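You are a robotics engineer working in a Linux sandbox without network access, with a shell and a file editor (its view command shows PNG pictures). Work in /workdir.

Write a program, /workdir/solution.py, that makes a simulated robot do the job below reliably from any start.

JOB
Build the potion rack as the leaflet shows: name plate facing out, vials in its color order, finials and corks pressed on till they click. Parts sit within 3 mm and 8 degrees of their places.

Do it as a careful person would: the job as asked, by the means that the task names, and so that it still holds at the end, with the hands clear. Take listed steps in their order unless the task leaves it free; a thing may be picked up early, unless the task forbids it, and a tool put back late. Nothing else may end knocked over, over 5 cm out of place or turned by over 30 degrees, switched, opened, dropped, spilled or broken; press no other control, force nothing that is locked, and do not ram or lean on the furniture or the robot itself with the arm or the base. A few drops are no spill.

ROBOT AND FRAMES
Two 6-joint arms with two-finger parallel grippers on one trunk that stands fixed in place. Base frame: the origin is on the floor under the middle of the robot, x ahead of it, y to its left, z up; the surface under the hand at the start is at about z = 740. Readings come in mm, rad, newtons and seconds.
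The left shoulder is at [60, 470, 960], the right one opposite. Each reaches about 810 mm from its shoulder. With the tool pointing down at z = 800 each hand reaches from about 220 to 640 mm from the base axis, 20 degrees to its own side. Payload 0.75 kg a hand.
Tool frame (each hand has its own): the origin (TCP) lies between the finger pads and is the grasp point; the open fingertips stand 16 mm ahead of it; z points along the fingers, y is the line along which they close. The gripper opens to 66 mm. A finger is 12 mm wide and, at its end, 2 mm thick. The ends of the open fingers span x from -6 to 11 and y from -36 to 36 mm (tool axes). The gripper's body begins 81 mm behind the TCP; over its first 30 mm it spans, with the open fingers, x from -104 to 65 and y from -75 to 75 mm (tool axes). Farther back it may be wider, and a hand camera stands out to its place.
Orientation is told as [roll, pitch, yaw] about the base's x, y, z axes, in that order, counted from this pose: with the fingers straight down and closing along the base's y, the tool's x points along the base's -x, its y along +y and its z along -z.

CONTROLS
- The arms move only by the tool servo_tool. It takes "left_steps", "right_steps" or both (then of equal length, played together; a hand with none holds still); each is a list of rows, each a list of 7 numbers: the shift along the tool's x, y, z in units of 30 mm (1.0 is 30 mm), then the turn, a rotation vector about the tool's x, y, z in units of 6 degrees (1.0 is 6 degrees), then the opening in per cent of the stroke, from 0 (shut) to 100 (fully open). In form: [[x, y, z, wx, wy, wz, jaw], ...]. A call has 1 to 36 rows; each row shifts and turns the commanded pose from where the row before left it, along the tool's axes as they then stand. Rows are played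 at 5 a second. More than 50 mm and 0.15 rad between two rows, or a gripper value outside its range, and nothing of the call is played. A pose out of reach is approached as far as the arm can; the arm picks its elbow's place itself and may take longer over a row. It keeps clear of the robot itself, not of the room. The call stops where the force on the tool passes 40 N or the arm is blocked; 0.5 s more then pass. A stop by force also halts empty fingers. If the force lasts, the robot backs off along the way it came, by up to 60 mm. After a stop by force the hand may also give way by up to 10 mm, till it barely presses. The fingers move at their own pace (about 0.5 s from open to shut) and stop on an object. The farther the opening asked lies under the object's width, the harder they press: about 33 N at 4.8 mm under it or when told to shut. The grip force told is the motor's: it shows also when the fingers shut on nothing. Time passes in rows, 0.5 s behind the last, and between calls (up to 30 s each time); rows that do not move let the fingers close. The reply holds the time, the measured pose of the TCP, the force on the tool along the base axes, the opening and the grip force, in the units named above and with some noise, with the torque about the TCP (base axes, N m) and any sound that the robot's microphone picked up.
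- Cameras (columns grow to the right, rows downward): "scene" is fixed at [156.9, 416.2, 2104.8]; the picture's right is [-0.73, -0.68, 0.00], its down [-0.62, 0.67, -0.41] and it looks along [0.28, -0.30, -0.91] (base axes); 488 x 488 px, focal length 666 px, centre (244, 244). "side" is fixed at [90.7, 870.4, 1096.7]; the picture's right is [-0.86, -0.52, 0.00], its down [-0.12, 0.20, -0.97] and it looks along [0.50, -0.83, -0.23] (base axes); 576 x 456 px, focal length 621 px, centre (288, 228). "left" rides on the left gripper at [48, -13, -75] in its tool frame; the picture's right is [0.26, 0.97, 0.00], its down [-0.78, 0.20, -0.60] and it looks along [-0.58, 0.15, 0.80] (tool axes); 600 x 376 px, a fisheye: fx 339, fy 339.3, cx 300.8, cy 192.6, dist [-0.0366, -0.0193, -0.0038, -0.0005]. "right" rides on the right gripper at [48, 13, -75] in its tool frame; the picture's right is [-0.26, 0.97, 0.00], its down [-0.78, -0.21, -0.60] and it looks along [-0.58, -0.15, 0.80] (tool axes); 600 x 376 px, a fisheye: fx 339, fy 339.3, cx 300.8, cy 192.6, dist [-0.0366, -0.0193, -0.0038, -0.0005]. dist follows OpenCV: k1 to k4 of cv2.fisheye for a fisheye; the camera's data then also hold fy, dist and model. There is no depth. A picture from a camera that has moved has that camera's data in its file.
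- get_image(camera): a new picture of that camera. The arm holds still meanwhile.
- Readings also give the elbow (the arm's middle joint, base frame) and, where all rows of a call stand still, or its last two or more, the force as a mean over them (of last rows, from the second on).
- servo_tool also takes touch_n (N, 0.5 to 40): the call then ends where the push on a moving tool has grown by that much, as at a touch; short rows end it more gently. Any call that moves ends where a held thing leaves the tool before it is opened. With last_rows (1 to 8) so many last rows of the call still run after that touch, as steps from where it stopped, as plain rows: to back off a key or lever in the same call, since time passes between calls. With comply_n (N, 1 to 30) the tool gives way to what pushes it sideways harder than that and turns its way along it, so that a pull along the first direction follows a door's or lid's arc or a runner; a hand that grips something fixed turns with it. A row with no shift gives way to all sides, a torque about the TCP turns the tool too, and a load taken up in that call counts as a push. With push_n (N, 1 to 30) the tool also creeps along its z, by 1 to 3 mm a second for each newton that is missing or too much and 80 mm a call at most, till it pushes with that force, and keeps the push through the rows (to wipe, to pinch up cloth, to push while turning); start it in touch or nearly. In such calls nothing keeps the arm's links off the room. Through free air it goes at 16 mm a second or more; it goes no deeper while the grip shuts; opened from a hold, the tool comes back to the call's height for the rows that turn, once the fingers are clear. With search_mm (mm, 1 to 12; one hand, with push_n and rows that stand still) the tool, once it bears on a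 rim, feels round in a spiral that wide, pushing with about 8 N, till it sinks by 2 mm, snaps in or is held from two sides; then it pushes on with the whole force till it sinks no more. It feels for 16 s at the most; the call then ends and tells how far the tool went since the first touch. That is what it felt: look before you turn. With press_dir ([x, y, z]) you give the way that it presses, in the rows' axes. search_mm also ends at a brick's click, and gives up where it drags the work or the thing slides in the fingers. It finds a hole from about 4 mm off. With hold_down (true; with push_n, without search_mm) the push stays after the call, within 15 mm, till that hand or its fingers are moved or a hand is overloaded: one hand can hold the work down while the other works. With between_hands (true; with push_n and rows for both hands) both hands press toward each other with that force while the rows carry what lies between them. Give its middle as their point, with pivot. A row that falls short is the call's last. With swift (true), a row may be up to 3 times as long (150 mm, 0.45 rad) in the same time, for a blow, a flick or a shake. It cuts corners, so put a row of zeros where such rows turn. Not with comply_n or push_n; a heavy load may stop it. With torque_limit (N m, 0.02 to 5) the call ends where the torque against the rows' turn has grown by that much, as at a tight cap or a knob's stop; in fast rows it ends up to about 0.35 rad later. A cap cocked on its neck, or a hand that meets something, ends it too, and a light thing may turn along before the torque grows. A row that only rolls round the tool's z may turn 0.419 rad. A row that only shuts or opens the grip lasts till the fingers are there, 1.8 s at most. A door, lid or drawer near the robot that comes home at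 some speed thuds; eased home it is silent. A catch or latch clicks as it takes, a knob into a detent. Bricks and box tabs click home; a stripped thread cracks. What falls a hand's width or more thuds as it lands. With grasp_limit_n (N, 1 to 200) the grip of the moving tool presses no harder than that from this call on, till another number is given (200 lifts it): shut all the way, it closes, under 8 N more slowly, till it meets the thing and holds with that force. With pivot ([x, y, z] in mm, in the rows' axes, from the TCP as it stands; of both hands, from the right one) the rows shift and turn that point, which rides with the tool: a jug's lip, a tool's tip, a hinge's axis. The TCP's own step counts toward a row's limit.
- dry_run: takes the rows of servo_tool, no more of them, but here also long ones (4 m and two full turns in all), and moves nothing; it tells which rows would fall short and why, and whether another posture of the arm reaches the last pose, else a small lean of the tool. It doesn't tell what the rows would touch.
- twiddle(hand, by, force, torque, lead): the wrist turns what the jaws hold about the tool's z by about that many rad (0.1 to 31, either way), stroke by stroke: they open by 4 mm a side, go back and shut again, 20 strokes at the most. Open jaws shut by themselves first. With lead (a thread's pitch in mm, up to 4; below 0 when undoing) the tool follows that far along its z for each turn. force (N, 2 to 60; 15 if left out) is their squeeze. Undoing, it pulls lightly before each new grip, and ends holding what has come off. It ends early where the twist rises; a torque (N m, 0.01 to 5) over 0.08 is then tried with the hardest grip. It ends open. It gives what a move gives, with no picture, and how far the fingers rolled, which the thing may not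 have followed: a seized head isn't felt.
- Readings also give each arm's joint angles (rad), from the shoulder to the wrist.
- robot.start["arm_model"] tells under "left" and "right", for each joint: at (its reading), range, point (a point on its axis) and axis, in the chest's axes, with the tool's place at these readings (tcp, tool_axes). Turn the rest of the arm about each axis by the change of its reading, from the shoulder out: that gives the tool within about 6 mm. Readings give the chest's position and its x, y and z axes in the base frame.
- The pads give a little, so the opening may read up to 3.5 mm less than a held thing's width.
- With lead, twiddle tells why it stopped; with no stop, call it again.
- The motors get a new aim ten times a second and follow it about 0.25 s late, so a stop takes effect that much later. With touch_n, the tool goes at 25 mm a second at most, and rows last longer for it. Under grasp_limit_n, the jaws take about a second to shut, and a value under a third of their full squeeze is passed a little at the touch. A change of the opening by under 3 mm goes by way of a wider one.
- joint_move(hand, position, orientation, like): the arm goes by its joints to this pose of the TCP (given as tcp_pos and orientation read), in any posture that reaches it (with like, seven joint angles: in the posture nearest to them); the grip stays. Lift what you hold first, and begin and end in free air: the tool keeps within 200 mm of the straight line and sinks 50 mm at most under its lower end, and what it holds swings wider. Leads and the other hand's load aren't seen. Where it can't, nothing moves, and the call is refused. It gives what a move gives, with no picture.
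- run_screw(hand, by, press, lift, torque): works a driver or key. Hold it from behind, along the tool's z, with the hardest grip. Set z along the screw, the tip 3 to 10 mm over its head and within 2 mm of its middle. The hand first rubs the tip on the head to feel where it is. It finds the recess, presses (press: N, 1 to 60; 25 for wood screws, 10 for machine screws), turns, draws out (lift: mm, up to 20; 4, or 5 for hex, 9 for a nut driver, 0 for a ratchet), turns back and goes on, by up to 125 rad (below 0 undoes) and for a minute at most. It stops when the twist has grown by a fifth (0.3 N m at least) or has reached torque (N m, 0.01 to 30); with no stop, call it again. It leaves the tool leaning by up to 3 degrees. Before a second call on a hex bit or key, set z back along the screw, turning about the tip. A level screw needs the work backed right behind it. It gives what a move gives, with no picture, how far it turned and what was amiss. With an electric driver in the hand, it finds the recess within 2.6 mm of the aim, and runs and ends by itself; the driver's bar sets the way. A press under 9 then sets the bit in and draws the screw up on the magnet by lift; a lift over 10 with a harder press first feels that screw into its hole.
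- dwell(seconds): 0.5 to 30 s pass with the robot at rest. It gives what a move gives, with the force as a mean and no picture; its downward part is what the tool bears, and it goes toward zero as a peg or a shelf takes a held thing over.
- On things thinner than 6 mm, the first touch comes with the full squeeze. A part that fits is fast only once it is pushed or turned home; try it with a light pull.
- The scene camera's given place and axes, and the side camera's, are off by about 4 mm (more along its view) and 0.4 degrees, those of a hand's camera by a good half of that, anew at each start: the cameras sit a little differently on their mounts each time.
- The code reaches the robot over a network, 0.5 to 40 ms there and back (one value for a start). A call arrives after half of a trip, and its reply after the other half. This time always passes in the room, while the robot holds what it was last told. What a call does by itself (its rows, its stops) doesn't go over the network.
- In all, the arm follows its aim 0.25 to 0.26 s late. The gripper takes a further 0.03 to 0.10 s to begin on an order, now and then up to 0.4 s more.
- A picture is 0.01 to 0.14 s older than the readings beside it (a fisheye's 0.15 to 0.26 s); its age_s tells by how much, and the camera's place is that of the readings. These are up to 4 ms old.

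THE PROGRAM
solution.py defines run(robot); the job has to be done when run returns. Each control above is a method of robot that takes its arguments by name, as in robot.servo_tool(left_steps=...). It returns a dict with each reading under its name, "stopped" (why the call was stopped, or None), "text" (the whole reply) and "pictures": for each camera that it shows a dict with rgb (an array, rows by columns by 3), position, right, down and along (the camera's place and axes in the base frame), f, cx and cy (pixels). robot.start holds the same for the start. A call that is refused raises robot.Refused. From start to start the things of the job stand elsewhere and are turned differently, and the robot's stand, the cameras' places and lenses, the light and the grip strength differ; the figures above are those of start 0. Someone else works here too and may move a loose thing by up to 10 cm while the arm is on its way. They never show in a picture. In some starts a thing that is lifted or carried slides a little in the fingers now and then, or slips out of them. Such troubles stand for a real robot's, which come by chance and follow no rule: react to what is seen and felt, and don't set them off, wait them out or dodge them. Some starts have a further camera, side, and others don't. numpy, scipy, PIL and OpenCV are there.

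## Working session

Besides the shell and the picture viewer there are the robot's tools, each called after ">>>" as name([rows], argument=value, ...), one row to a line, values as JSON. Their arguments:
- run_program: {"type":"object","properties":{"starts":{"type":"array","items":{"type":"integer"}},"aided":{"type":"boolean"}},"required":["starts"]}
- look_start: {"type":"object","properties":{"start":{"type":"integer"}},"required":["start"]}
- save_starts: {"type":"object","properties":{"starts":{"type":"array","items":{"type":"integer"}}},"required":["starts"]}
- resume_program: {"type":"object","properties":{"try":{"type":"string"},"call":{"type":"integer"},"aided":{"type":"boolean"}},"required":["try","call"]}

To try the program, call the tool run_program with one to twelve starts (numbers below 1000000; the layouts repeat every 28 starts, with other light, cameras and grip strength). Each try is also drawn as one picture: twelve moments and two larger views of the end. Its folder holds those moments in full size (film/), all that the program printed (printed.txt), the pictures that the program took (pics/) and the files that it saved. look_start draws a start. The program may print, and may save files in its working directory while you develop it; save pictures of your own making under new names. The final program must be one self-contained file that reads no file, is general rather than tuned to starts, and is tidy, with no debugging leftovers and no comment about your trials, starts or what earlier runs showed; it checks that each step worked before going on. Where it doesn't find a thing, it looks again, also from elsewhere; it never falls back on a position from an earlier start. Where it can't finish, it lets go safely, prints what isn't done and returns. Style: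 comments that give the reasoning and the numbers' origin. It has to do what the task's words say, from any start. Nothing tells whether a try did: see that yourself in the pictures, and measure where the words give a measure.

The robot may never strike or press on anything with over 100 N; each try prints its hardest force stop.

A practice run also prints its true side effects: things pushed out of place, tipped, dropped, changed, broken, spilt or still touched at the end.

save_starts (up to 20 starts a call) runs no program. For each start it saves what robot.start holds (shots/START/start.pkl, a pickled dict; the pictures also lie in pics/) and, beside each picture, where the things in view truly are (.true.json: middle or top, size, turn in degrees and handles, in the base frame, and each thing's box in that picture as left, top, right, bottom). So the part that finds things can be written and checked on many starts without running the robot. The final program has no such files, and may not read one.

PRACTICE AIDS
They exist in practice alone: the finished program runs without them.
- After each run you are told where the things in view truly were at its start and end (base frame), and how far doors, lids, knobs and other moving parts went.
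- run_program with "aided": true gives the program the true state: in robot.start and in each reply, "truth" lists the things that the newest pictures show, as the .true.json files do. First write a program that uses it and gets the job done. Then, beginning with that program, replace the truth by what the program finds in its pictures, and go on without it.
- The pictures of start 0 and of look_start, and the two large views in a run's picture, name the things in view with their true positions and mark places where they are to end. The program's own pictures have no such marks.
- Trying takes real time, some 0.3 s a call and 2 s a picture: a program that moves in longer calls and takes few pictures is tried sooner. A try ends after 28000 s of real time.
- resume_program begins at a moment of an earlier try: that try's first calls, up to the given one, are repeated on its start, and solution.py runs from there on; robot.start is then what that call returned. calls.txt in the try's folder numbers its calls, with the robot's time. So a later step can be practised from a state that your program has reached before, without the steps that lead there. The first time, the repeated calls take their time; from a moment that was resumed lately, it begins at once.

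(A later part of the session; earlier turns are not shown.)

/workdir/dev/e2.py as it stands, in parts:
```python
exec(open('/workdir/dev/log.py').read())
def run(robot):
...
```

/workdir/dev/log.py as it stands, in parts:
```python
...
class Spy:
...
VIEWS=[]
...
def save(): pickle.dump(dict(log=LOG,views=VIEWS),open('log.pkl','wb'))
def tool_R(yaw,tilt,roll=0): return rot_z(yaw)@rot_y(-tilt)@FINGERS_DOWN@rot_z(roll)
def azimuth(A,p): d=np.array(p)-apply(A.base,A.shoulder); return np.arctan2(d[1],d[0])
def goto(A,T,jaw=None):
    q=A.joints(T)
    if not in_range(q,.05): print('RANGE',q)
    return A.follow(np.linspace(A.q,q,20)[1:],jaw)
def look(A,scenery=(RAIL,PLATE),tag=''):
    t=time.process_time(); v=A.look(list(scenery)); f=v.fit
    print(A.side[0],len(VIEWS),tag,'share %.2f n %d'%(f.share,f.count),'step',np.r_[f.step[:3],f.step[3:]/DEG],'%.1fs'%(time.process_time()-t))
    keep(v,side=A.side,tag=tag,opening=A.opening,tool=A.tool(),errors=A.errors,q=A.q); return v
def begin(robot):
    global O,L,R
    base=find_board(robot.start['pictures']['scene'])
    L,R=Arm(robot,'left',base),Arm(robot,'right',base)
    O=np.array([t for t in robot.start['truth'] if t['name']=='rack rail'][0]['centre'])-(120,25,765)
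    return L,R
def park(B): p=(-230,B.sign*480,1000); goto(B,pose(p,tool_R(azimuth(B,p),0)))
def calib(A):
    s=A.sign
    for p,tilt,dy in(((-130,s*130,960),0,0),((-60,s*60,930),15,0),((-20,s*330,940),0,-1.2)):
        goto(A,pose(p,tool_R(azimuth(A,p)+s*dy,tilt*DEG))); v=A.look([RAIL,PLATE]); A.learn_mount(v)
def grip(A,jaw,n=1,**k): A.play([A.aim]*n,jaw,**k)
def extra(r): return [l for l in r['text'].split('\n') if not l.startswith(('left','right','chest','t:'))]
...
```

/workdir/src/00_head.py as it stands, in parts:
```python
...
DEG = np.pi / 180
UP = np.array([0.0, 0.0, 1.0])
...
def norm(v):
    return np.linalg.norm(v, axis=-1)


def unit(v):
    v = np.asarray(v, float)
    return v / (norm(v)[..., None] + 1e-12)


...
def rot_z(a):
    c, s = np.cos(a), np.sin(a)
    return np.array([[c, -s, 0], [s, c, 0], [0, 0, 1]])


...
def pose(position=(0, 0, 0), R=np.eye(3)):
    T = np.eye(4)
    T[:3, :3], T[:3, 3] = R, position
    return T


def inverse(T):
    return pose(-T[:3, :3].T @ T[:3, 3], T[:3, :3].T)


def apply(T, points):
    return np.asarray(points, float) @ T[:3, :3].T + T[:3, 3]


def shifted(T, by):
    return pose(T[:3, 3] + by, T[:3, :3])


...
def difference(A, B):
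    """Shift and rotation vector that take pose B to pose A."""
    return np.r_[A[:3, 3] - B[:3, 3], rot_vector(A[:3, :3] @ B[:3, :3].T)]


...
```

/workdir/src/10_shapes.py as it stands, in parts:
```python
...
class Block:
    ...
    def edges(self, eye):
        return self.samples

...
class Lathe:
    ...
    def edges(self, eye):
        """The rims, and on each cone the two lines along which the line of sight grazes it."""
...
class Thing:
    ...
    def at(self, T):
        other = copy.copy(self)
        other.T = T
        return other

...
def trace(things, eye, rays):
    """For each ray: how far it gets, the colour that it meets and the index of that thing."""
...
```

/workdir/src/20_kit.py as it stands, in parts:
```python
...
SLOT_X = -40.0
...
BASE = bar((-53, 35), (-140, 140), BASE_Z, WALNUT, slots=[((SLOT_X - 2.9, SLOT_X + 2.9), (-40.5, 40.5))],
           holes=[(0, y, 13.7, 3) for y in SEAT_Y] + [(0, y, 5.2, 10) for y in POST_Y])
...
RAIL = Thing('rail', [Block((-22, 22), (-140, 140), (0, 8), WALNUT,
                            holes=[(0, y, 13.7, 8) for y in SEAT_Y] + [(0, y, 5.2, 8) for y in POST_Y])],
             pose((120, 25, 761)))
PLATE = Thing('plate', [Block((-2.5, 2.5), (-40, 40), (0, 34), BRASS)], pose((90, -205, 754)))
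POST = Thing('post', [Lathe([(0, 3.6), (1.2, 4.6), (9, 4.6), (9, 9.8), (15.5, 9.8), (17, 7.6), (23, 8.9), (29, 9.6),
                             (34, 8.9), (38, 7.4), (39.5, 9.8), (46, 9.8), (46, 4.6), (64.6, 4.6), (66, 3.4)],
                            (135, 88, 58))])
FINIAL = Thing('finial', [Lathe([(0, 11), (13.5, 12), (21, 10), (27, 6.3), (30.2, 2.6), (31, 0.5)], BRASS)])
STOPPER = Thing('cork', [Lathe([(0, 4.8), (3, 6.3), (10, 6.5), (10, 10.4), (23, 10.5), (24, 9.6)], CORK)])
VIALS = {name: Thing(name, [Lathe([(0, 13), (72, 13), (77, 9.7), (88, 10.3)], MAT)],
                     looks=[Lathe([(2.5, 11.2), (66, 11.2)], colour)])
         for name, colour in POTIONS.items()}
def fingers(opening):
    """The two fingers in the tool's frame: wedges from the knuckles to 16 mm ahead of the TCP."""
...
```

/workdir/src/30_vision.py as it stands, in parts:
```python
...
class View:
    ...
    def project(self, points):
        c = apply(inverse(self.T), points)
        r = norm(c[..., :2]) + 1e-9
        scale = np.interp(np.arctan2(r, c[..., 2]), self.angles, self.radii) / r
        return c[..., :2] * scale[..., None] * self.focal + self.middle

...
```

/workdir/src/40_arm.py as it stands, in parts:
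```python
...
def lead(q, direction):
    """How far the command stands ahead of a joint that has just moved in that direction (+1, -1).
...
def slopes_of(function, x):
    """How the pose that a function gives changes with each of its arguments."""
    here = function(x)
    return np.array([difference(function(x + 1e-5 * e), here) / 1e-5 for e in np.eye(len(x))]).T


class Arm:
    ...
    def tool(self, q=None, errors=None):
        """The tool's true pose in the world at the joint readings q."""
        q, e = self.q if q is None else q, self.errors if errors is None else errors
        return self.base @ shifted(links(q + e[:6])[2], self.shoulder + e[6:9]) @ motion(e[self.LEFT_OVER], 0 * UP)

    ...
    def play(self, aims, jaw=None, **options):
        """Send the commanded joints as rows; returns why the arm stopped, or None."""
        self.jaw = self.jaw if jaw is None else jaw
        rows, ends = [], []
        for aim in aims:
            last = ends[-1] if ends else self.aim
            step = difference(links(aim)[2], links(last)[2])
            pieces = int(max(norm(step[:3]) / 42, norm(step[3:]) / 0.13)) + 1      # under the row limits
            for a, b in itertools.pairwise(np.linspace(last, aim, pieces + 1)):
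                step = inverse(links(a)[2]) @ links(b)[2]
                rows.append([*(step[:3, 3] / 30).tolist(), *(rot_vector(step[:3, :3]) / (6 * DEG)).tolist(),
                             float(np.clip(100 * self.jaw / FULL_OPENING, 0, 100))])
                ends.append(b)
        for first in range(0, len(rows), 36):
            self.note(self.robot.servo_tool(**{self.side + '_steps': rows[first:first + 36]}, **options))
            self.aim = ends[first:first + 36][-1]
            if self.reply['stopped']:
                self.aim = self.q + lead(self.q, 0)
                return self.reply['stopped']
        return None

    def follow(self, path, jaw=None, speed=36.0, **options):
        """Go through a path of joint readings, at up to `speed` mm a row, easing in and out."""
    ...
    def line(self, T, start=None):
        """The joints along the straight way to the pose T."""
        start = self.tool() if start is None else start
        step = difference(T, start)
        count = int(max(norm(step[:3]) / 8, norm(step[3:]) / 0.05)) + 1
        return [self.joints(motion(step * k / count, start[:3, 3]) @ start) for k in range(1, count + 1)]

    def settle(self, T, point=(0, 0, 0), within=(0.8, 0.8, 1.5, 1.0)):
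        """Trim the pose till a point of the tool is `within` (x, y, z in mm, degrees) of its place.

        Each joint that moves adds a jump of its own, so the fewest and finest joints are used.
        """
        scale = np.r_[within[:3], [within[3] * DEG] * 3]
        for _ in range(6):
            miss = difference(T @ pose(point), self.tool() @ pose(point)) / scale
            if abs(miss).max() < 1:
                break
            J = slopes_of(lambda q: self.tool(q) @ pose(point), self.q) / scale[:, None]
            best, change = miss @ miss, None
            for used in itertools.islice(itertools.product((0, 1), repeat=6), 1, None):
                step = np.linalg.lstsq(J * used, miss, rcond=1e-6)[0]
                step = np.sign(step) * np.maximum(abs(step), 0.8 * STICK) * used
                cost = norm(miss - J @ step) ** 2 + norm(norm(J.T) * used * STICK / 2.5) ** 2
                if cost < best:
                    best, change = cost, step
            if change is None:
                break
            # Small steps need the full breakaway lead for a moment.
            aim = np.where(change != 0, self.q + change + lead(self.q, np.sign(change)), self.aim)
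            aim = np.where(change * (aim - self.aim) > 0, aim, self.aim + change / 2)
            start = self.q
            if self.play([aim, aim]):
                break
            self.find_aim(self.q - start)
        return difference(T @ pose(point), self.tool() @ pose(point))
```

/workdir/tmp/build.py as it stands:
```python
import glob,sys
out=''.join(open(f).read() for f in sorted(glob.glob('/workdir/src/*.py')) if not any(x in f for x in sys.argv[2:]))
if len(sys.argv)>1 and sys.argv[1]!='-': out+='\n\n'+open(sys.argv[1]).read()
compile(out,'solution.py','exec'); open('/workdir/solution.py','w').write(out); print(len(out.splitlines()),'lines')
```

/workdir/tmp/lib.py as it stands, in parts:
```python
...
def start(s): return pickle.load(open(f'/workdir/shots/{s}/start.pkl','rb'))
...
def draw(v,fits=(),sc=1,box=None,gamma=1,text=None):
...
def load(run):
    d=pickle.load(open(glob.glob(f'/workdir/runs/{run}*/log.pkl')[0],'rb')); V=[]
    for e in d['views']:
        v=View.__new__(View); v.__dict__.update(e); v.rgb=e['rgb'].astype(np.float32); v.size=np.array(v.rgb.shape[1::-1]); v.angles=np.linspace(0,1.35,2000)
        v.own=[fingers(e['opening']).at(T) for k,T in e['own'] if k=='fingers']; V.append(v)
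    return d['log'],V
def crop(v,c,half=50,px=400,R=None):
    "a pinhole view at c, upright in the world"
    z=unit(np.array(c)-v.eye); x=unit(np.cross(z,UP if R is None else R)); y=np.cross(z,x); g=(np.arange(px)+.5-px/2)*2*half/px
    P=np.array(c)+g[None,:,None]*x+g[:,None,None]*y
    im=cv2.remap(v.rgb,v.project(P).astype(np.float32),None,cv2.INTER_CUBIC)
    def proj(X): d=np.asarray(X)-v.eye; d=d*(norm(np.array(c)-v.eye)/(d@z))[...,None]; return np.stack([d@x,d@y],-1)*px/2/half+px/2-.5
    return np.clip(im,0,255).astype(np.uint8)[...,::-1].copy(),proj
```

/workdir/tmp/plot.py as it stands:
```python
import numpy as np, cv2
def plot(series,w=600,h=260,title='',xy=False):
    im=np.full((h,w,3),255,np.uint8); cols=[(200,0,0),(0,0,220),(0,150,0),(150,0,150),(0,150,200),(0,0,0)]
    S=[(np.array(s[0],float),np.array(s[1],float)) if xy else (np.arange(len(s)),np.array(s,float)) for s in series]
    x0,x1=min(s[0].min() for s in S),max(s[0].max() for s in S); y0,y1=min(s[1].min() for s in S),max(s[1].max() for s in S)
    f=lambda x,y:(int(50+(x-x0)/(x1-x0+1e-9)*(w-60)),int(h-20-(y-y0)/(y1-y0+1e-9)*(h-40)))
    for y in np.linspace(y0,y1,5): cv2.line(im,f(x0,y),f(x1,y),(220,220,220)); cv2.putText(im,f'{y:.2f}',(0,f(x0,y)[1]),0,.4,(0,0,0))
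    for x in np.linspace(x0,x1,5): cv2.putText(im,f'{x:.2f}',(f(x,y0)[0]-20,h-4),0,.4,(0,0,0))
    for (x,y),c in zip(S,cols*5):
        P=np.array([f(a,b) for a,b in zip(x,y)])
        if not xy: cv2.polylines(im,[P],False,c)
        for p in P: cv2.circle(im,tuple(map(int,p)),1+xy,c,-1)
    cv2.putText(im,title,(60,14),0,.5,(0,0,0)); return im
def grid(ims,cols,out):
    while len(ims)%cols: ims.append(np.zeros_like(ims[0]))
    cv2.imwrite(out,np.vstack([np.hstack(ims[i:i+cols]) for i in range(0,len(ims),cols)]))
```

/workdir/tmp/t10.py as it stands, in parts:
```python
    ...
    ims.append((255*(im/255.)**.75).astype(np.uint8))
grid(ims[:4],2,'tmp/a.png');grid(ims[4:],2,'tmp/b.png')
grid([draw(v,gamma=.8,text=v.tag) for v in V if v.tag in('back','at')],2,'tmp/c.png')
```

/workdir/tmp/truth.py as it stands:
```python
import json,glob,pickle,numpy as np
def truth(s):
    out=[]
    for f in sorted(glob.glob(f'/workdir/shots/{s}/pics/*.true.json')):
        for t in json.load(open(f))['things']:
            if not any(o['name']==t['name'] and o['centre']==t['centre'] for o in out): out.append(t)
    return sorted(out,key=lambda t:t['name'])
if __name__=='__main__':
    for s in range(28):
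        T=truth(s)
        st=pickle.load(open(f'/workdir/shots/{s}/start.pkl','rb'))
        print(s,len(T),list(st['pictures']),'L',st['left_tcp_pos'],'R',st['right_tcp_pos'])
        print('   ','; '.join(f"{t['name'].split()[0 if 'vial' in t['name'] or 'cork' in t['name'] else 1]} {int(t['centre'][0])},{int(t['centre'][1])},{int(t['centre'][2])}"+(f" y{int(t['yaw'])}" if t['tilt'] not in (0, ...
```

View /workdir/tmp/a.png

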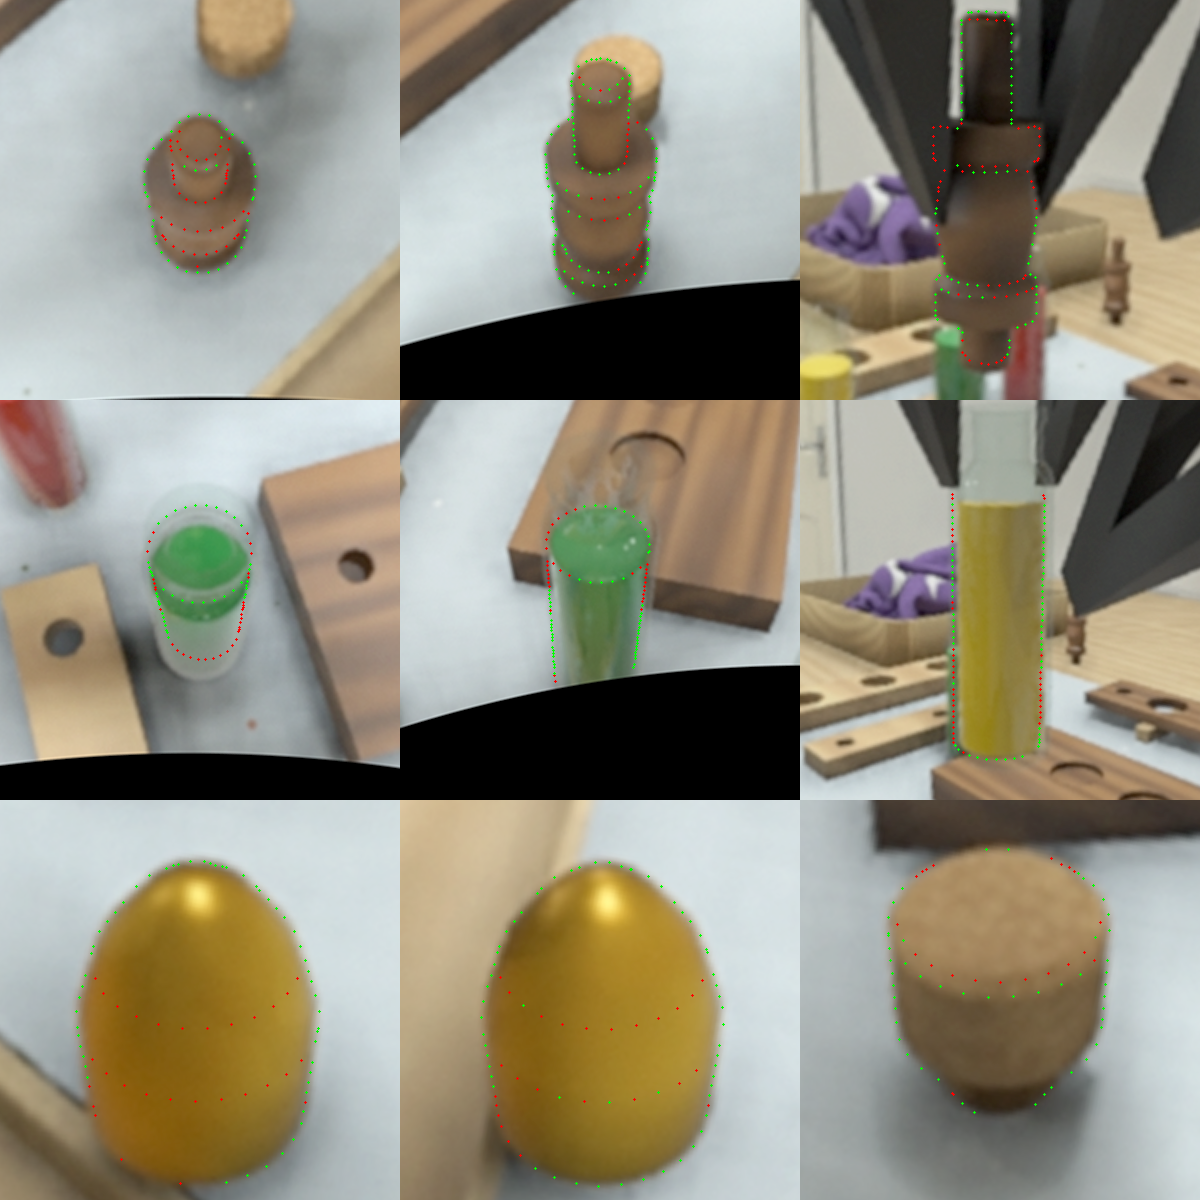

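```bash
cd /workdir; export OMP_NUM_THREADS=1; sed -i 's/(2.5, 11.2), (66, 11.2)/(2.5, 10.6), (66, 10.6)/' src/20_kit.py
cat >> dev/log.py <<'E'
PAD=np.array([3.,0,9])
def take(A,thing,h,Rm,jaw=50,high=900,scen=()):
    "grasp thing at local point h"
    p=apply(thing.T,h); T=pose(p,Rm)@pose(-PAD); pre=T@pose((0,0,-45))
    if A.tool()[2,3]<high-20: A.follow(A.line(shifted(A.tool(),UP*(high-A.tool()[2,3]))))
    goto(A,shifted(pre,UP*max(0,high-pre[2,3])),66); A.follow(A.line(pre)); look(A,scen,tag='pre')
    A.follow(A.line(T),jaw,speed=15); e=A.settle(T); grip(A,0)
    G=inverse(A.tool())@thing.T; G[1,3]-=apply(G,h)[1]; A.load=thing.at(G)
    print('took',thing.kind,e[:3],A.opening,A.reply[A.side+'_finger_force'],extra(A.reply))
def err(A,goal): return difference(A.tool()@A.load.T,goal)
def put(A,goal,depth,high,off=(0,0),scen=(),push=None,search=5,release=True):
    T=shifted(goal,(*off,0))@inverse(A.load.T); here=A.tool()
    A.follow(A.line(shifted(here,UP*(high-here[2,3]))),speed=25); look(A,scen,tag='lifted')
    goto(A,shifted(T,UP*max(high-T[2,3],depth+10))); look(A,scen,tag='over')
    H=shifted(T,UP*(depth+5)); A.follow(A.line(H),speed=15); look(A,scen,tag='hover'); e=A.settle(H,A.load.T[:3,3],(.6,.6,2,.6)); print('  hover',e[:3],e[3:]/DEG,A.opening)
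    s=A.follow(A.line(shifted(T,-UP*1)),speed=5); e=err(A,goal); print('  down',e[:3],e[3:]/DEG,A.reply[A.side+'_ft_force'],s,extra(A.reply))
    if e[2]>1.5 or push:
        k=dict(search_mm=search) if search and (e[2]>depth-2 or not push) else {}
        t=A.reply['t']; s=A.play([A.aim]*(2 if k else 10),push_n=push or 8,press_dir=(-A.tool()[2,:3]).tolist(),**k); e=err(A,goal); A.aim=A.q+lead(A.q,0)
        print('  push',k,e[:3],e[3:]/DEG,A.reply[A.side+'_ft_force'],s,extra(A.reply),'%.1fs'%(A.reply['t']-t))
    look(A,scen,tag='in')
    if release:
        grip(A,A.opening+8,2); A.load=None; print('  open',difference(A.tool(),T)[:3],extra(A.reply))
        A.follow(A.line(A.tool()@pose((0,0,-45))),speed=12); print('  out',difference(A.tool(),T@pose((0,0,-45)))[:3]); grip(A,66); look(A,scen,tag='after')
def turned(A,thing,place,dy=0):
    "goal pose of a round part, so that the tool points away from the shoulder"
    yaw=azimuth(A,place)+dy; G=A.load.T; x=G[:3,:3].T@(-1,0,0.)
    return pose(place,rot_z(yaw-np.arctan2(x[1],x[0])))
E
cat > dev/e3.py <<'E'
exec(open('/workdir/dev/log.py').read())
def run(robot):
    robot=Spy(robot); t0=time.time()
    L,R=begin(robot); tr=robot.start['truth']
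    def part(th,name,i=0): return th.at(pose([np.array(t['centre'])-O for t in tr if name in t['name']][i]-th.middle))
    try:
      park(R); calib(L); park(L); calib(R)
      take(R,PLATE,(0,0,27),tool_R(np.pi/2,28*DEG),30,scen=(RAIL,PLATE)); put(R,pose((SLOT_X,0,761)),8,880,scen=(RAIL,))
      p=part(POST,'post',0); take(R,p,(0,0,38),tool_R(azimuth(R,p.centre),20*DEG),scen=(RAIL,)); put(R,turned(R,p,(0,-122,760)),9,880,scen=(RAIL,))
      park(R)
      p=part(POST,'post',1); take(L,p,(0,0,38),tool_R(azimuth(L,p.centre),30*DEG),high=940,scen=(RAIL,)); put(L,turned(L,p,(0,122,760)),9,920,off=(2.5,1),scen=(RAIL,))
      take(L,RAIL,(0,64.5,9),tool_R(0,35*DEG),34,high=920,scen=(RAIL,)); put(L,pose((0,0,806)),20,890)
    finally:
        save(); print('calls',robot.n,'real',robot.real,time.time()-t0,'sim',L.reply['t'],R.reply['t'])
E
sed -i "s/^    print(A.side\[0\],len(VIEWS),tag/    if not f.good or norm(f.step[:3])>2.5: print(A.side[0],len(VIEWS),tag/" dev/log.py
python3 tmp/build.py dev/e3.py
```

```text
783 lines
```

>>> run_program(starts=[4], aided=true)

```text
start 4: the program ran to its end; ended at 188 s after 113 calls; force stops 0; side effects: none; picture: runs/008_start4/film.png
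truly, at the start (base frame, mm): name plate middle [570.0, -170.0, 771.0], turned -90.0 degrees; rack rail middle [600.0, 60.0, 765.0], turned -90.0 degrees; turned post middle [361.0, -24.0, 784.0], turned 49.0 degrees; turned post middle [699.0, 314.0, 773.0], turned 104.0 degrees; red vial middle [541.0, 237.0, 795.0], turned -102.0 degrees; yellow vial middle [415.0, 215.0, 795.0], turned -16.0 degrees; green vial middle [476.0, 206.0, 795.0], turned -70.0 degrees; blue vial middle [311.0, 370.0, 784.0], turned 80.0 degrees; purple vial middle [297.0, 291.0, 784.0], turned -54.0 degrees; acorn finial middle [607.0, -212.0, 766.0], turned 101.0 degrees; acorn finial middle [338.0, -118.0, 766.0], turned 61.0 degrees; cork stopper middle [387.0, -62.0, 763.0], turned -7.0 degrees; cork stopper middle [440.0, -144.0, 763.0], turned 118.0 degrees; cork stopper middle [552.0, -77.0, 763.0], turned 6.0 degrees; cork stopper middle [395.0, -177.0, 763.0], turned 12.0 degrees; cork stopper middle [600.0, -122.0, 763.0], turned 117.0 degrees
truly, at the end (base frame, mm): name plate middle [433.0, 31.0, 779.0], turned -88.0 degrees; rack rail middle [462.0, 33.0, 799.0], turned -82.0 degrees; turned post middle [479.0, -88.0, 792.0], turned 50.0 degrees; turned post middle [447.0, 112.0, 779.0], turned -133.0 degrees; red vial middle [546.0, 236.0, 795.0], turned -106.0 degrees; yellow vial middle [415.0, 215.0, 795.0], turned -15.0 degrees; green vial middle [520.0, 241.0, 764.0], turned -8.0 degrees; blue vial middle [311.0, 370.0, 784.0], turned 80.0 degrees; purple vial middle [297.0, 291.0, 784.0], turned -54.0 degrees; acorn finial middle [607.0, -212.0, 766.0], turned 101.0 degrees; acorn finial middle [338.0, -118.0, 766.0], turned 61.0 degrees; cork stopper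 middle [387.0, -62.0, 763.0], turned -7.0 degrees; cork stopper middle [440.0, -144.0, 763.0], turned 118.0 degrees; cork stopper middle [552.0, -77.0, 763.0], turned 6.0 degrees; cork stopper middle [395.0, -177.0, 763.0], turned 12.0 degrees; cork stopper middle [600.0, -122.0, 763.0], turned 117.0 degrees
took plate [0.15 0.33 0.76] 4.1 32.9 []
  hover [ 0.34 -0.28  0.45] [-0.26  0.03 -0.31] 4.1
  down [1.63 2.21 7.96] [ 0.78 -0.39  0.05] [-3.3, -3.1, 9.0] None []
  push {'search_mm': 5} [-1.71 -3.27  0.78] [ 2.54 -0.1   0.29] [-0.9, -0.4, 2.1] stopped in row 2 (right hand): it sank and bears again, or is held from two sides; the commanded pose is now the measured one ['the right tool went since the first touch: [-3.3, -6.9, -7.4]', 'stopped in row 2 (right hand): it sank and bears again, or is held from two sides; the commanded pose is now the measured one'] 5.9s
r 4 in share 0.85 n 96 step [-1.73 -2.04 -0.13 -0.23 -0.14 -0.05] 0.1s
  open [-0.46 -2.4   1.31] []
  out [-0.58 -4.88 -3.15]
took post [ 0.22 -0.67 -0.76] 17.6 32.8 []
r 8 over share 0.78 n 376 step [ 0.49 -3.11 -0.96  0.45 -0.08  0.58] 0.1s
  hover [ 0.06 -0.09  1.71] [ 0.    0.24 -0.19] 17.6
  down [3.25 4.75 8.71] [ 1.34 -0.89 -0.09] [-2.8, -1.5, 10.8] None []
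  push {'search_mm': 5} [1.97 3.59 4.76] [ 1.23 -0.59  0.08] [-3.2, -0.6, 9.3] None ['the right tool went since the first touch: [-1.1, -1.2, -4.0]'] 16.7s
  open [ 1.54 -3.55 -4.71] []
  out [ -3.74  -8.82 -24.92]
l 12 pre share 0.00 n 0 step [0. 0. 0. 0. 0. 0.] 0.0s
took post [ 1.68 -0.63  3.16] 18.1 33.2 []
l 13 lifted share 0.00 n 0 step [0. 0. 0. 0. 0. 0.] 0.0s
  hover [ 0.42 -0.43  0.96] [ 0.   -0.04  0.09] 18.1
  down [ 8.46 -1.06  9.7 ] [-0.97 -1.24  0.02] [-4.8, 3.6, 13.4] None []
  push {'search_mm': 5} [4.86 0.65 7.49] [-1.35 -1.99  0.5 ] [8.9, -3.5, 9.3] None ['the left tool went since the first touch: [-4.3, 1.9, -2.4]'] 16.8s
  open [-14.91  -2.41  -2.72] []
  out [-24.91   6.24 -20.22]
took rail [-0.43  0.72 -1.27] 13.7 33.3 []
  hover [ 0.17 -0.91  1.81] [-0.49  0.01 -0.37] 13.7
  down [ 2.   -2.9   2.78] [-0.75 -0.31  0.7 ] [-0.1, -1.0, 2.8] None []
  push {'search_mm': 5} [ -1.32  -8.1  -14.7 ] [-1.16 -1.11  0.  ] [8.1, -3.5, 7.3] None ['the left tool went since the first touch: [-4.5, -6.0, -4.3]'] 18.3s
l 22 in share 0.48 n 81 step [-0.11  0.27 -0.23  0.   -0.03  0.09] 0.1s
  open [ -9.17 -11.06 -18.65] []
  out [-31.17 -18.63 -33.2 ]
calls 113 real 294.60335302352905 298.25674200057983 sim 187.9 96.7
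```

```bash
cd /workdir; export OMP_NUM_THREADS=1; cat >> tmp/lib.py <<'E'
KINDS={t.kind:t for t in(RAIL,PLATE,POST,FINIAL,STOPPER,*VIALS.values())}
def overlay(v,things,sc=1,box=None,gamma=.8,text=None,col=(0,255,255)):
    im=draw(v,sc=sc,box=box,gamma=gamma,text=text); x0,y0=(box or (0,0))[:2]
    for t in things:
        for s in t.looks:
            e=s.edges(apply(inverse(t.T),v.eye))
            if not len(e): continue
            P=apply(t.T,e[:,:3]); P=P[trace([t],v.eye,unit(P-v.eye))[0]>norm(P-v.eye)-1.5]
            for q in v.project(P): cv2.circle(im,tuple(np.rint((q+.5-(x0,y0))*sc-.5).astype(int)),0 if sc<1.5 else 1,col,-1)
    return im
E
cat > tmp/t12.py <<'E'
exec(open('/workdir/tmp/lib.py').read())
log,V=load(sys.argv[1]); d=pickle.load(open(glob.glob(f'/workdir/runs/{sys.argv[1]}*/log.pkl')[0],'rb'))['views']
ks=[int(a) for a in sys.argv[2:]]
grid([overlay(V[k],[BASE]+[KINDS[n].at(T) for n,T in d[k]['own'] if n!='fingers'],text=f'{k} {V[k].tag}') for k in ks],2,'tmp/a.png')
E
python3 tmp/t12.py 008 0 3 4 5 6 9 10 11
```

```text
(no output)
```

View /workdir/tmp/a.png

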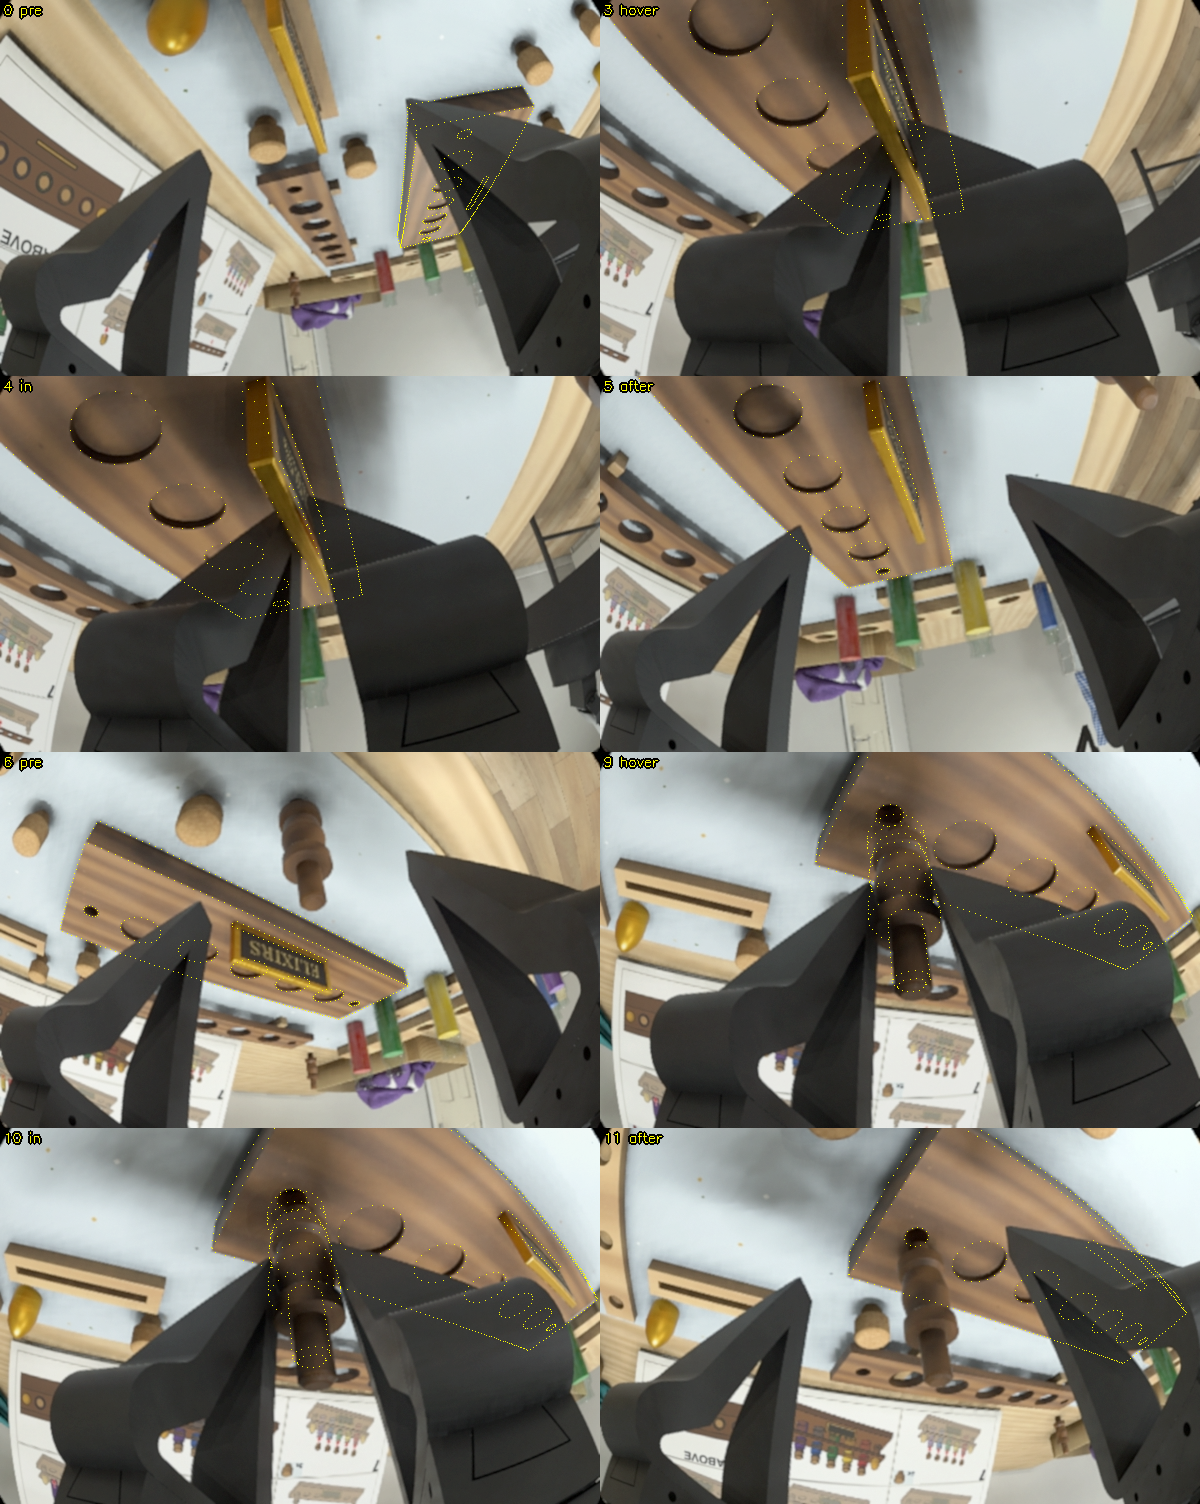

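View /workdir/runs/008_start4/film.png

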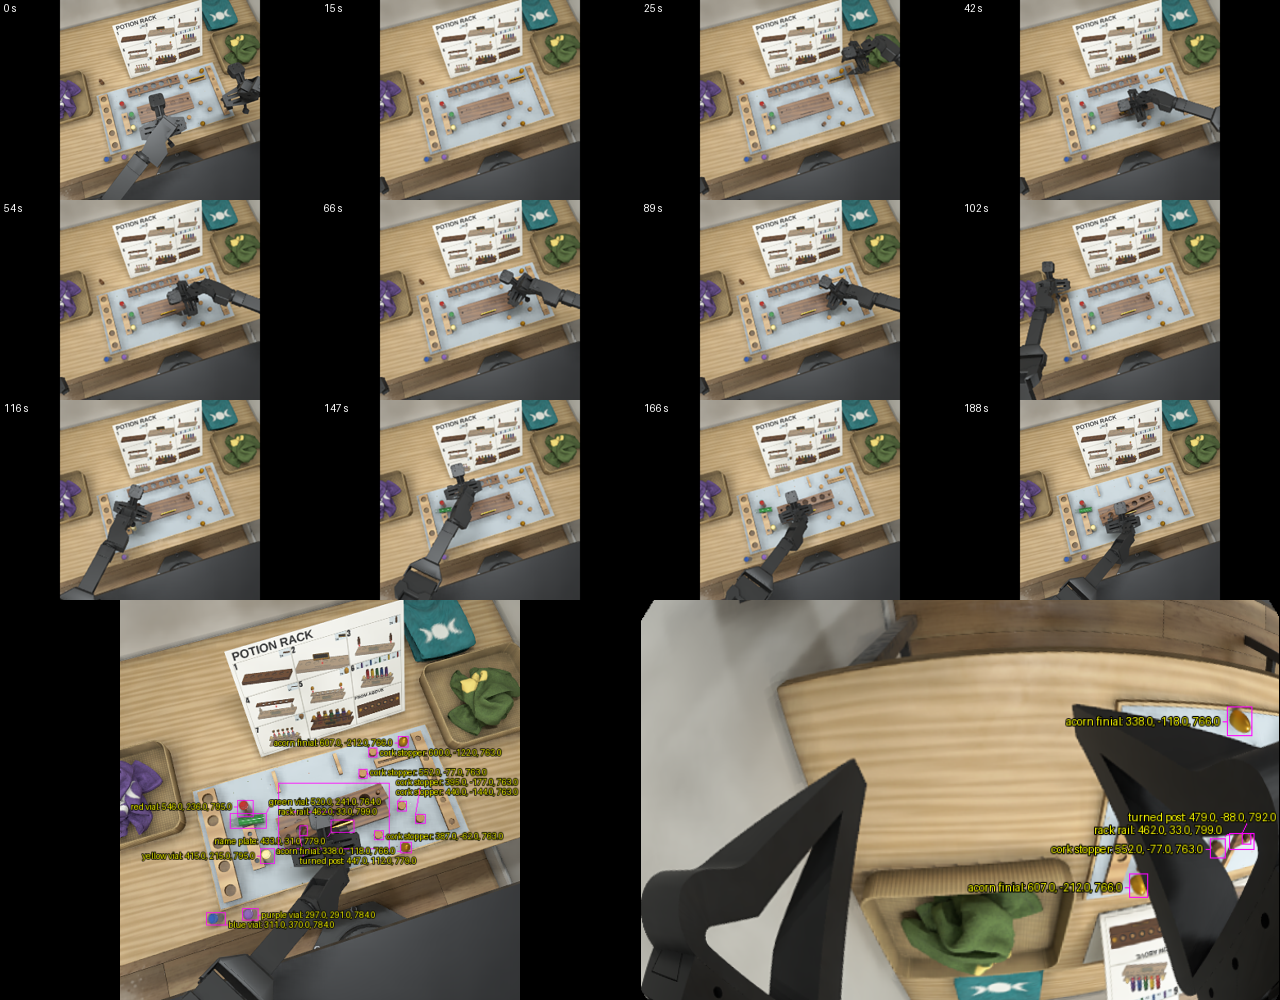

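```bash
cd /workdir; export OMP_NUM_THREADS=1; python3 - <<'E'
s=open('src/40_arm.py').read()
s=s.replace("def settle(self, T, point=(0, 0, 0), within=(0.8, 0.8, 1.5, 1.0)):","def settle(self, T, point=(0, 0, 0), within=(0.8, 0.8, 1.5, 1.0), slant=UP, tries=6):")
s=s.replace("""        scale = np.r_[within[:3], [within[3] * DEG] * 3]
        for _ in range(6):
            miss = difference(T @ pose(point), self.tool() @ pose(point)) / scale
""","""        weigh = np.diag(1 / np.r_[within[:3], [within[3] * DEG] * 3])
        weigh[:2, 2] = -slant[:2] / slant[2] / within[:2]
        for _ in range(tries):
            miss = weigh @ difference(T @ pose(point), self.tool() @ pose(point))
""")
s=s.replace("J = slopes_of(lambda q: self.tool(q) @ pose(point), self.q) / scale[:, None]","J = weigh @ slopes_of(lambda q: self.tool(q) @ pose(point), self.q)")
s=s.replace("""            self.aim = ends[first:first + 36][-1]
            if self.reply['stopped']:
                self.aim = self.q + lead(self.q, 0)
""","""            self.aim = ends[first:first + 36][-1]
            if self.reply['stopped']:
                self.aim = self.q.copy()        # a stop puts the command on the reading
""")
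open('src/40_arm.py','w').write(s)
E
cat >> dev/log.py <<'E'
def observe(B,c,dist=250,tilt=20,dy=0):
    Rm=tool_R(azimuth(B,c)+dy,tilt*DEG); cam=pose((0,0,0),Rm)@B.nominal_mount
    goto(B,pose(c-dist*cam[:3,2]-cam[:3,3],Rm),66)
def both(A,B,scen,tag,**k):
    a=look(A,scen,tag); b=look(B,[*scen,A.load.at(A.tool()@A.load.T),fingers(A.opening).at(A.tool())],tag+'*')
    for v in VIEWS[-2:]: v.update(part=A.tool()@A.load.T,kind=A.load.kind,wtool=A.tool(),wopen=A.opening,**k)
    return a,b
def arc(A,point):
    J=slopes_of(lambda q:A.tool(q)@pose(point),A.q)[:3,1]; return J/J[2],J[2]
def dip(A,point,z,rows=3):
    "shoulder alone, to height z"
    d=(z-apply(A.tool(),point)[2])/arc(A,point)[1]; aims=[]
    for k in range(1,rows+1):
        a=A.aim.copy(); a[1]=A.q[1]+d*k/rows+lead(A.q,np.sign(d))[1]; aims.append(a)
    return A.play(aims+aims[-1:])
E
cat > dev/e4.py <<'E'
exec(open('/workdir/dev/log.py').read())
def run(robot):
    robot=Spy(robot); t0=time.time()
    L,R=begin(robot); tr=robot.start['truth']
    def part(th,name,i=0): return th.at(pose([np.array(t['centre'])-O for t in tr if name in t['name']][i]-th.middle))
    try:
      park(R); calib(L); park(L); calib(R); S=(RAIL,PLATE)
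      p=part(POST,'post',0); take(R,p,(0,0,38),tool_R(azimuth(R,p.centre),20*DEG),scen=S); A,B=R,L
      goal=turned(R,p,(0,-122,769)); T0=goal@inverse(A.load.T); tip=A.load.T[:3,3]
      A.follow(A.line(shifted(A.tool(),UP*50))); look(A,S,'lifted'); goto(A,shifted(T0,UP*30)); observe(B,np.array((0,-122,790.))); both(A,B,S,'over')
      for off in((0,0),(.8,0),(0,.8),(-.8,0),(0,-.8),(1.6,0),(0,1.6),(-1.6,0),(0,-1.6),(1,1),(-1,-1),(1,-1),(-1,1)):
        T=shifted(T0,(*off,0)); sl=arc(A,tip)[0]; H=shifted(T,sl*4); A.follow(A.line(shifted(A.tool(),UP*(H[2,3]+4-A.tool()[2,3])))+A.line(H,shifted(H,UP*4)),speed=6); n=robot.n
        e=A.settle(H,tip,(.35,.35,1.5,1.2),sl,8); n=robot.n-n; both(A,B,S,'hover'); e=err(A,goal); at=e[:2]-sl[:2]*e[2]
        dip(A,tip,769-5); e=err(A,goal); print(off,'settle',n,'aimed',at,'end',e[:3],A.reply[A.side+'_ft_force']); VIEWS[-1]['end']=VIEWS[-2]['end']=e
      T=shifted(T0,(15,0,0)); A.follow(A.line(shifted(A.tool(),UP*12)),speed=6); A.follow(A.line(shifted(T,UP*3)),speed=6); both(A,B,S,'flex')
      for over in(3,6,8,10):
        A.aim[1]+=0; a=A.aim.copy(); a[1]+=over/arc(A,tip)[1]*-1; A.play([a,a,a]); e=err(A,goal); v,_=both(A,B,S,'flex'); print('flex',over,e[:3],A.reply[A.side+'_ft_force'],'step',v.fit.step[:3],v.fit.step[3:]/DEG)
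      for off in((2,0),(0,-2),(-2,2)):
        A.follow(A.line(shifted(A.tool(),UP*15)),speed=6); T=shifted(T0,(*off,3)); A.follow(A.line(T),speed=6); A.settle(T,tip); both(A,B,S,'pre-search')
        t=A.reply['t']; s=A.play([A.aim]*2,push_n=8,search_mm=4,press_dir=(-A.tool()[2,:3]).tolist()); print('search',off,err(A,goal)[:3],extra(A.reply),'%.1fs'%(A.reply['t']-t))
        if not s: s=A.play([A.q+(0,.01,0,0,0,0)]*1,touch_n=.5); print('   resync',s); A.aim=A.q.copy()
        both(A,B,S,'searched')
    finally:
        save(); print('calls',robot.n,'real',robot.real,time.time()-t0,'sim',L.reply['t'],R.reply['t'])
E
python3 tmp/build.py dev/e4.py
```

```text
794 lines
```

>>> run_program(starts=[4], aided=true)

```text
start 4: the program ran to its end; ended at 215 s after 194 calls; force stops 0; side effects: pr post0 is still touched; picture: runs/009_start4/film.png
truly, at the start (base frame, mm): name plate middle [570.0, -170.0, 771.0], turned -90.0 degrees; rack rail middle [600.0, 60.0, 765.0], turned -90.0 degrees; turned post middle [361.0, -24.0, 784.0], turned 49.0 degrees; turned post middle [699.0, 314.0, 773.0], turned 104.0 degrees; red vial middle [541.0, 237.0, 795.0], turned -102.0 degrees; yellow vial middle [415.0, 215.0, 795.0], turned -16.0 degrees; green vial middle [476.0, 206.0, 795.0], turned -70.0 degrees; blue vial middle [311.0, 370.0, 784.0], turned 80.0 degrees; purple vial middle [297.0, 291.0, 784.0], turned -54.0 degrees; acorn finial middle [607.0, -212.0, 766.0], turned 101.0 degrees; acorn finial middle [338.0, -118.0, 766.0], turned 61.0 degrees; cork stopper middle [387.0, -62.0, 763.0], turned -7.0 degrees; cork stopper middle [440.0, -144.0, 763.0], turned 118.0 degrees; cork stopper middle [552.0, -77.0, 763.0], turned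 6.0 degrees; cork stopper middle [395.0, -177.0, 763.0], turned 12.0 degrees; cork stopper middle [600.0, -122.0, 763.0], turned 117.0 degrees
truly, at the end (base frame, mm): name plate middle [570.0, -170.0, 771.0], turned -90.0 degrees; rack rail middle [600.0, 60.0, 765.0], turned -90.0 degrees; turned post middle [476.0, -89.0, 791.0], turned 33.0 degrees; turned post middle [699.0, 314.0, 773.0], turned 104.0 degrees; red vial middle [541.0, 237.0, 795.0], turned -102.0 degrees; yellow vial middle [415.0, 215.0, 795.0], turned -16.0 degrees; green vial middle [476.0, 206.0, 795.0], turned -70.0 degrees; blue vial middle [311.0, 370.0, 784.0], turned 80.0 degrees; purple vial middle [297.0, 291.0, 784.0], turned -54.0 degrees; acorn finial middle [607.0, -212.0, 766.0], turned 101.0 degrees; acorn finial middle [338.0, -118.0, 766.0], turned 61.0 degrees; cork stopper middle [387.0, -62.0, 763.0], turned -7.0 degrees; cork stopper middle [440.0, -144.0, 763.0], turned 118.0 degrees; cork stopper middle [552.0, -77.0, 763.0], turned 6.0 degrees; cork stopper middle [395.0, -177.0, 763.0], turned 12.0 degrees; cork stopper middle [600.0, -122.0, 763.0], turned 117.0 degrees
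took post [-0.74 -0.45  0.1 ] 18.2 33.0 []
(0, 0) settle 7 aimed [0.54 0.01] end [ 0.48 -0.12 -1.65] [-3.5, -1.9, 3.3]
(0.8, 0) settle 8 aimed [ 0.31 -0.87] end [ 0.75  0.2  -1.86] [-0.8, -0.7, 4.0]
(0, 0.8) settle 4 aimed [0.25 1.42] end [-0.27  0.59 -2.3 ] [0.7, 1.3, 1.8]
(-0.8, 0) settle 8 aimed [-0.61  0.79] end [-1.13  1.87 -1.53] [-5.3, -4.0, 4.6]
(0, -0.8) settle 5 aimed [-0.28 -0.73] end [ 0.32  0.45 -2.81] [0.0, -0.1, 2.0]
(1.6, 0) settle 8 aimed [1.39 1.61] end [ 0.35  0.61 -1.87] [-6.0, -5.0, 4.8]
(0, 1.6) settle 8 aimed [-0.53  1.87] end [-0.58 -0.31 -3.71] [0.4, -0.1, 1.8]
(-1.6, 0) settle 8 aimed [-1.81 -0.03] end [-1.49  0.1  -1.96] [-2.6, -2.2, 4.0]
(0, -1.6) settle 3 aimed [-0.11 -1.43] end [ 0.48 -0.72 -0.97] [-3.1, -1.9, 6.5]
(1, 1) settle 5 aimed [0.91 0.57] end [ 1.85  1.45 -0.81] [-3.8, -2.8, 5.8]
(-1, -1) settle 5 aimed [-0.41 -0.65] end [-1.54 -2.3  -1.17] [-2.0, -2.1, 5.4]
(1, -1) settle 1 aimed [ 1.06 -1.  ] end [ 2.66  0.35 -0.89] [-4.7, -4.3, 4.4]
(-1, 1) settle 2 aimed [-0.94  0.93] end [-0.93  0.72 -2.03] [0.7, 0.5, 2.3]
flex 3 [14.07  0.29  1.41] [-0.5, -1.3, 1.9] step [-0.26  0.17 -0.03] [-0.03  0.03  0.03]
flex 6 [14.42 -0.01 -0.71] [-3.2, -2.8, 5.7] step [-0.09  0.11 -0.02] [-0.02  0.01 -0.01]
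flex 8 [14.82  0.11 -0.75] [-5.6, -4.3, 10.7] step [ 0.02  0.09 -0.04] [-0.02 -0.   -0.02]
flex 10 [17.13  2.25 -1.62] [-2.7, -1.7, 16.4] step [0.08 0.06 0.1 ] [-0.1  -0.03  0.04]
search (2, 0) [11.91 10.1  -5.08] ['the right tool went since the first touch: [3.3, 3.1, -3.4]'] 18.7s
   resync stopped in row 1 (right hand): the force on the tool changed by as much as was asked; the commanded pose now lies on the row's line, as far along as the tool got
search (0, -2) [  2.81   4.17 -13.74] ['the right tool went since the first touch: [-0.9, 0.9, -7.9]', 'stopped in row 2 (right hand): it sank and bears again, or is held from two sides; the commanded pose is now the measured one'] 4.3s
search (-2, 2) [ -1.32   0.86 -17.96] ['the right tool went since the first touch: [-3.4, -4.1, -5.5]'] 18.7s
   resync stopped in row 1 (right hand): the force on the tool changed by as much as was asked; the commanded pose now lies on the row's line, as far along as the tool got
calls 194 real 243.47673797607422 250.49148154258728 sim 39.4 215.1
```

```bash
cd /workdir; export OMP_NUM_THREADS=1; cat > tmp/t13.py <<'E'
exec(open('/workdir/tmp/lib.py').read())
log,V=load('009')
ks=[k for k,v in enumerate(V) if hasattr(v,'part')]; print([(k,V[k].tag) for k in ks][::2])
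ims=[]
for k in (2,4,16,28,38,40,42,48):
  for v in (V[k],V[k+1]):
    c=np.array([0,-122,795.]); im,pr=crop(v,c,50,300); im=(255*(im/255.)**.65).astype(np.uint8); t=POST.at(v.part)
    e=t.looks[0].edges(apply(inverse(t.T),v.eye)); P=apply(t.T,e[:,:3]); P=P[trace([t],v.eye,unit(P-v.eye))[0]>norm(P-v.eye)-.5]
    for q in pr(P[::3]): cv2.circle(im,tuple(np.rint(q).astype(int)),0,(0,255,255),-1)
    cv2.putText(im,f'{k} {v.tag}',(3,14),0,.45,(0,0,255)); ims.append(im)
grid(ims,4,'tmp/a.png'); cv2.imwrite('tmp/b.png',np.hstack([draw(V[4]),draw(V[5])]))
E
python3 tmp/t13.py
```

```text
[(2, 'over'), (4, 'hover'), (6, 'hover'), (8, 'hover'), (10, 'hover'), (12, 'hover'), (14, 'hover'), (16, 'hover'), (18, 'hover'), (20, 'hover'), (22, 'hover'), (24, 'hover'), (26, 'hover'), (28, 'hover'), (30, 'flex'), (32, 'flex'), (34, 'flex'), (36, 'flex'), (38, 'flex'), (40, 'pre-search'), (42, 'searched'), (44, 'pre-search'), (46, 'searched'), (48, 'pre-search'), (50, 'searched')]
```

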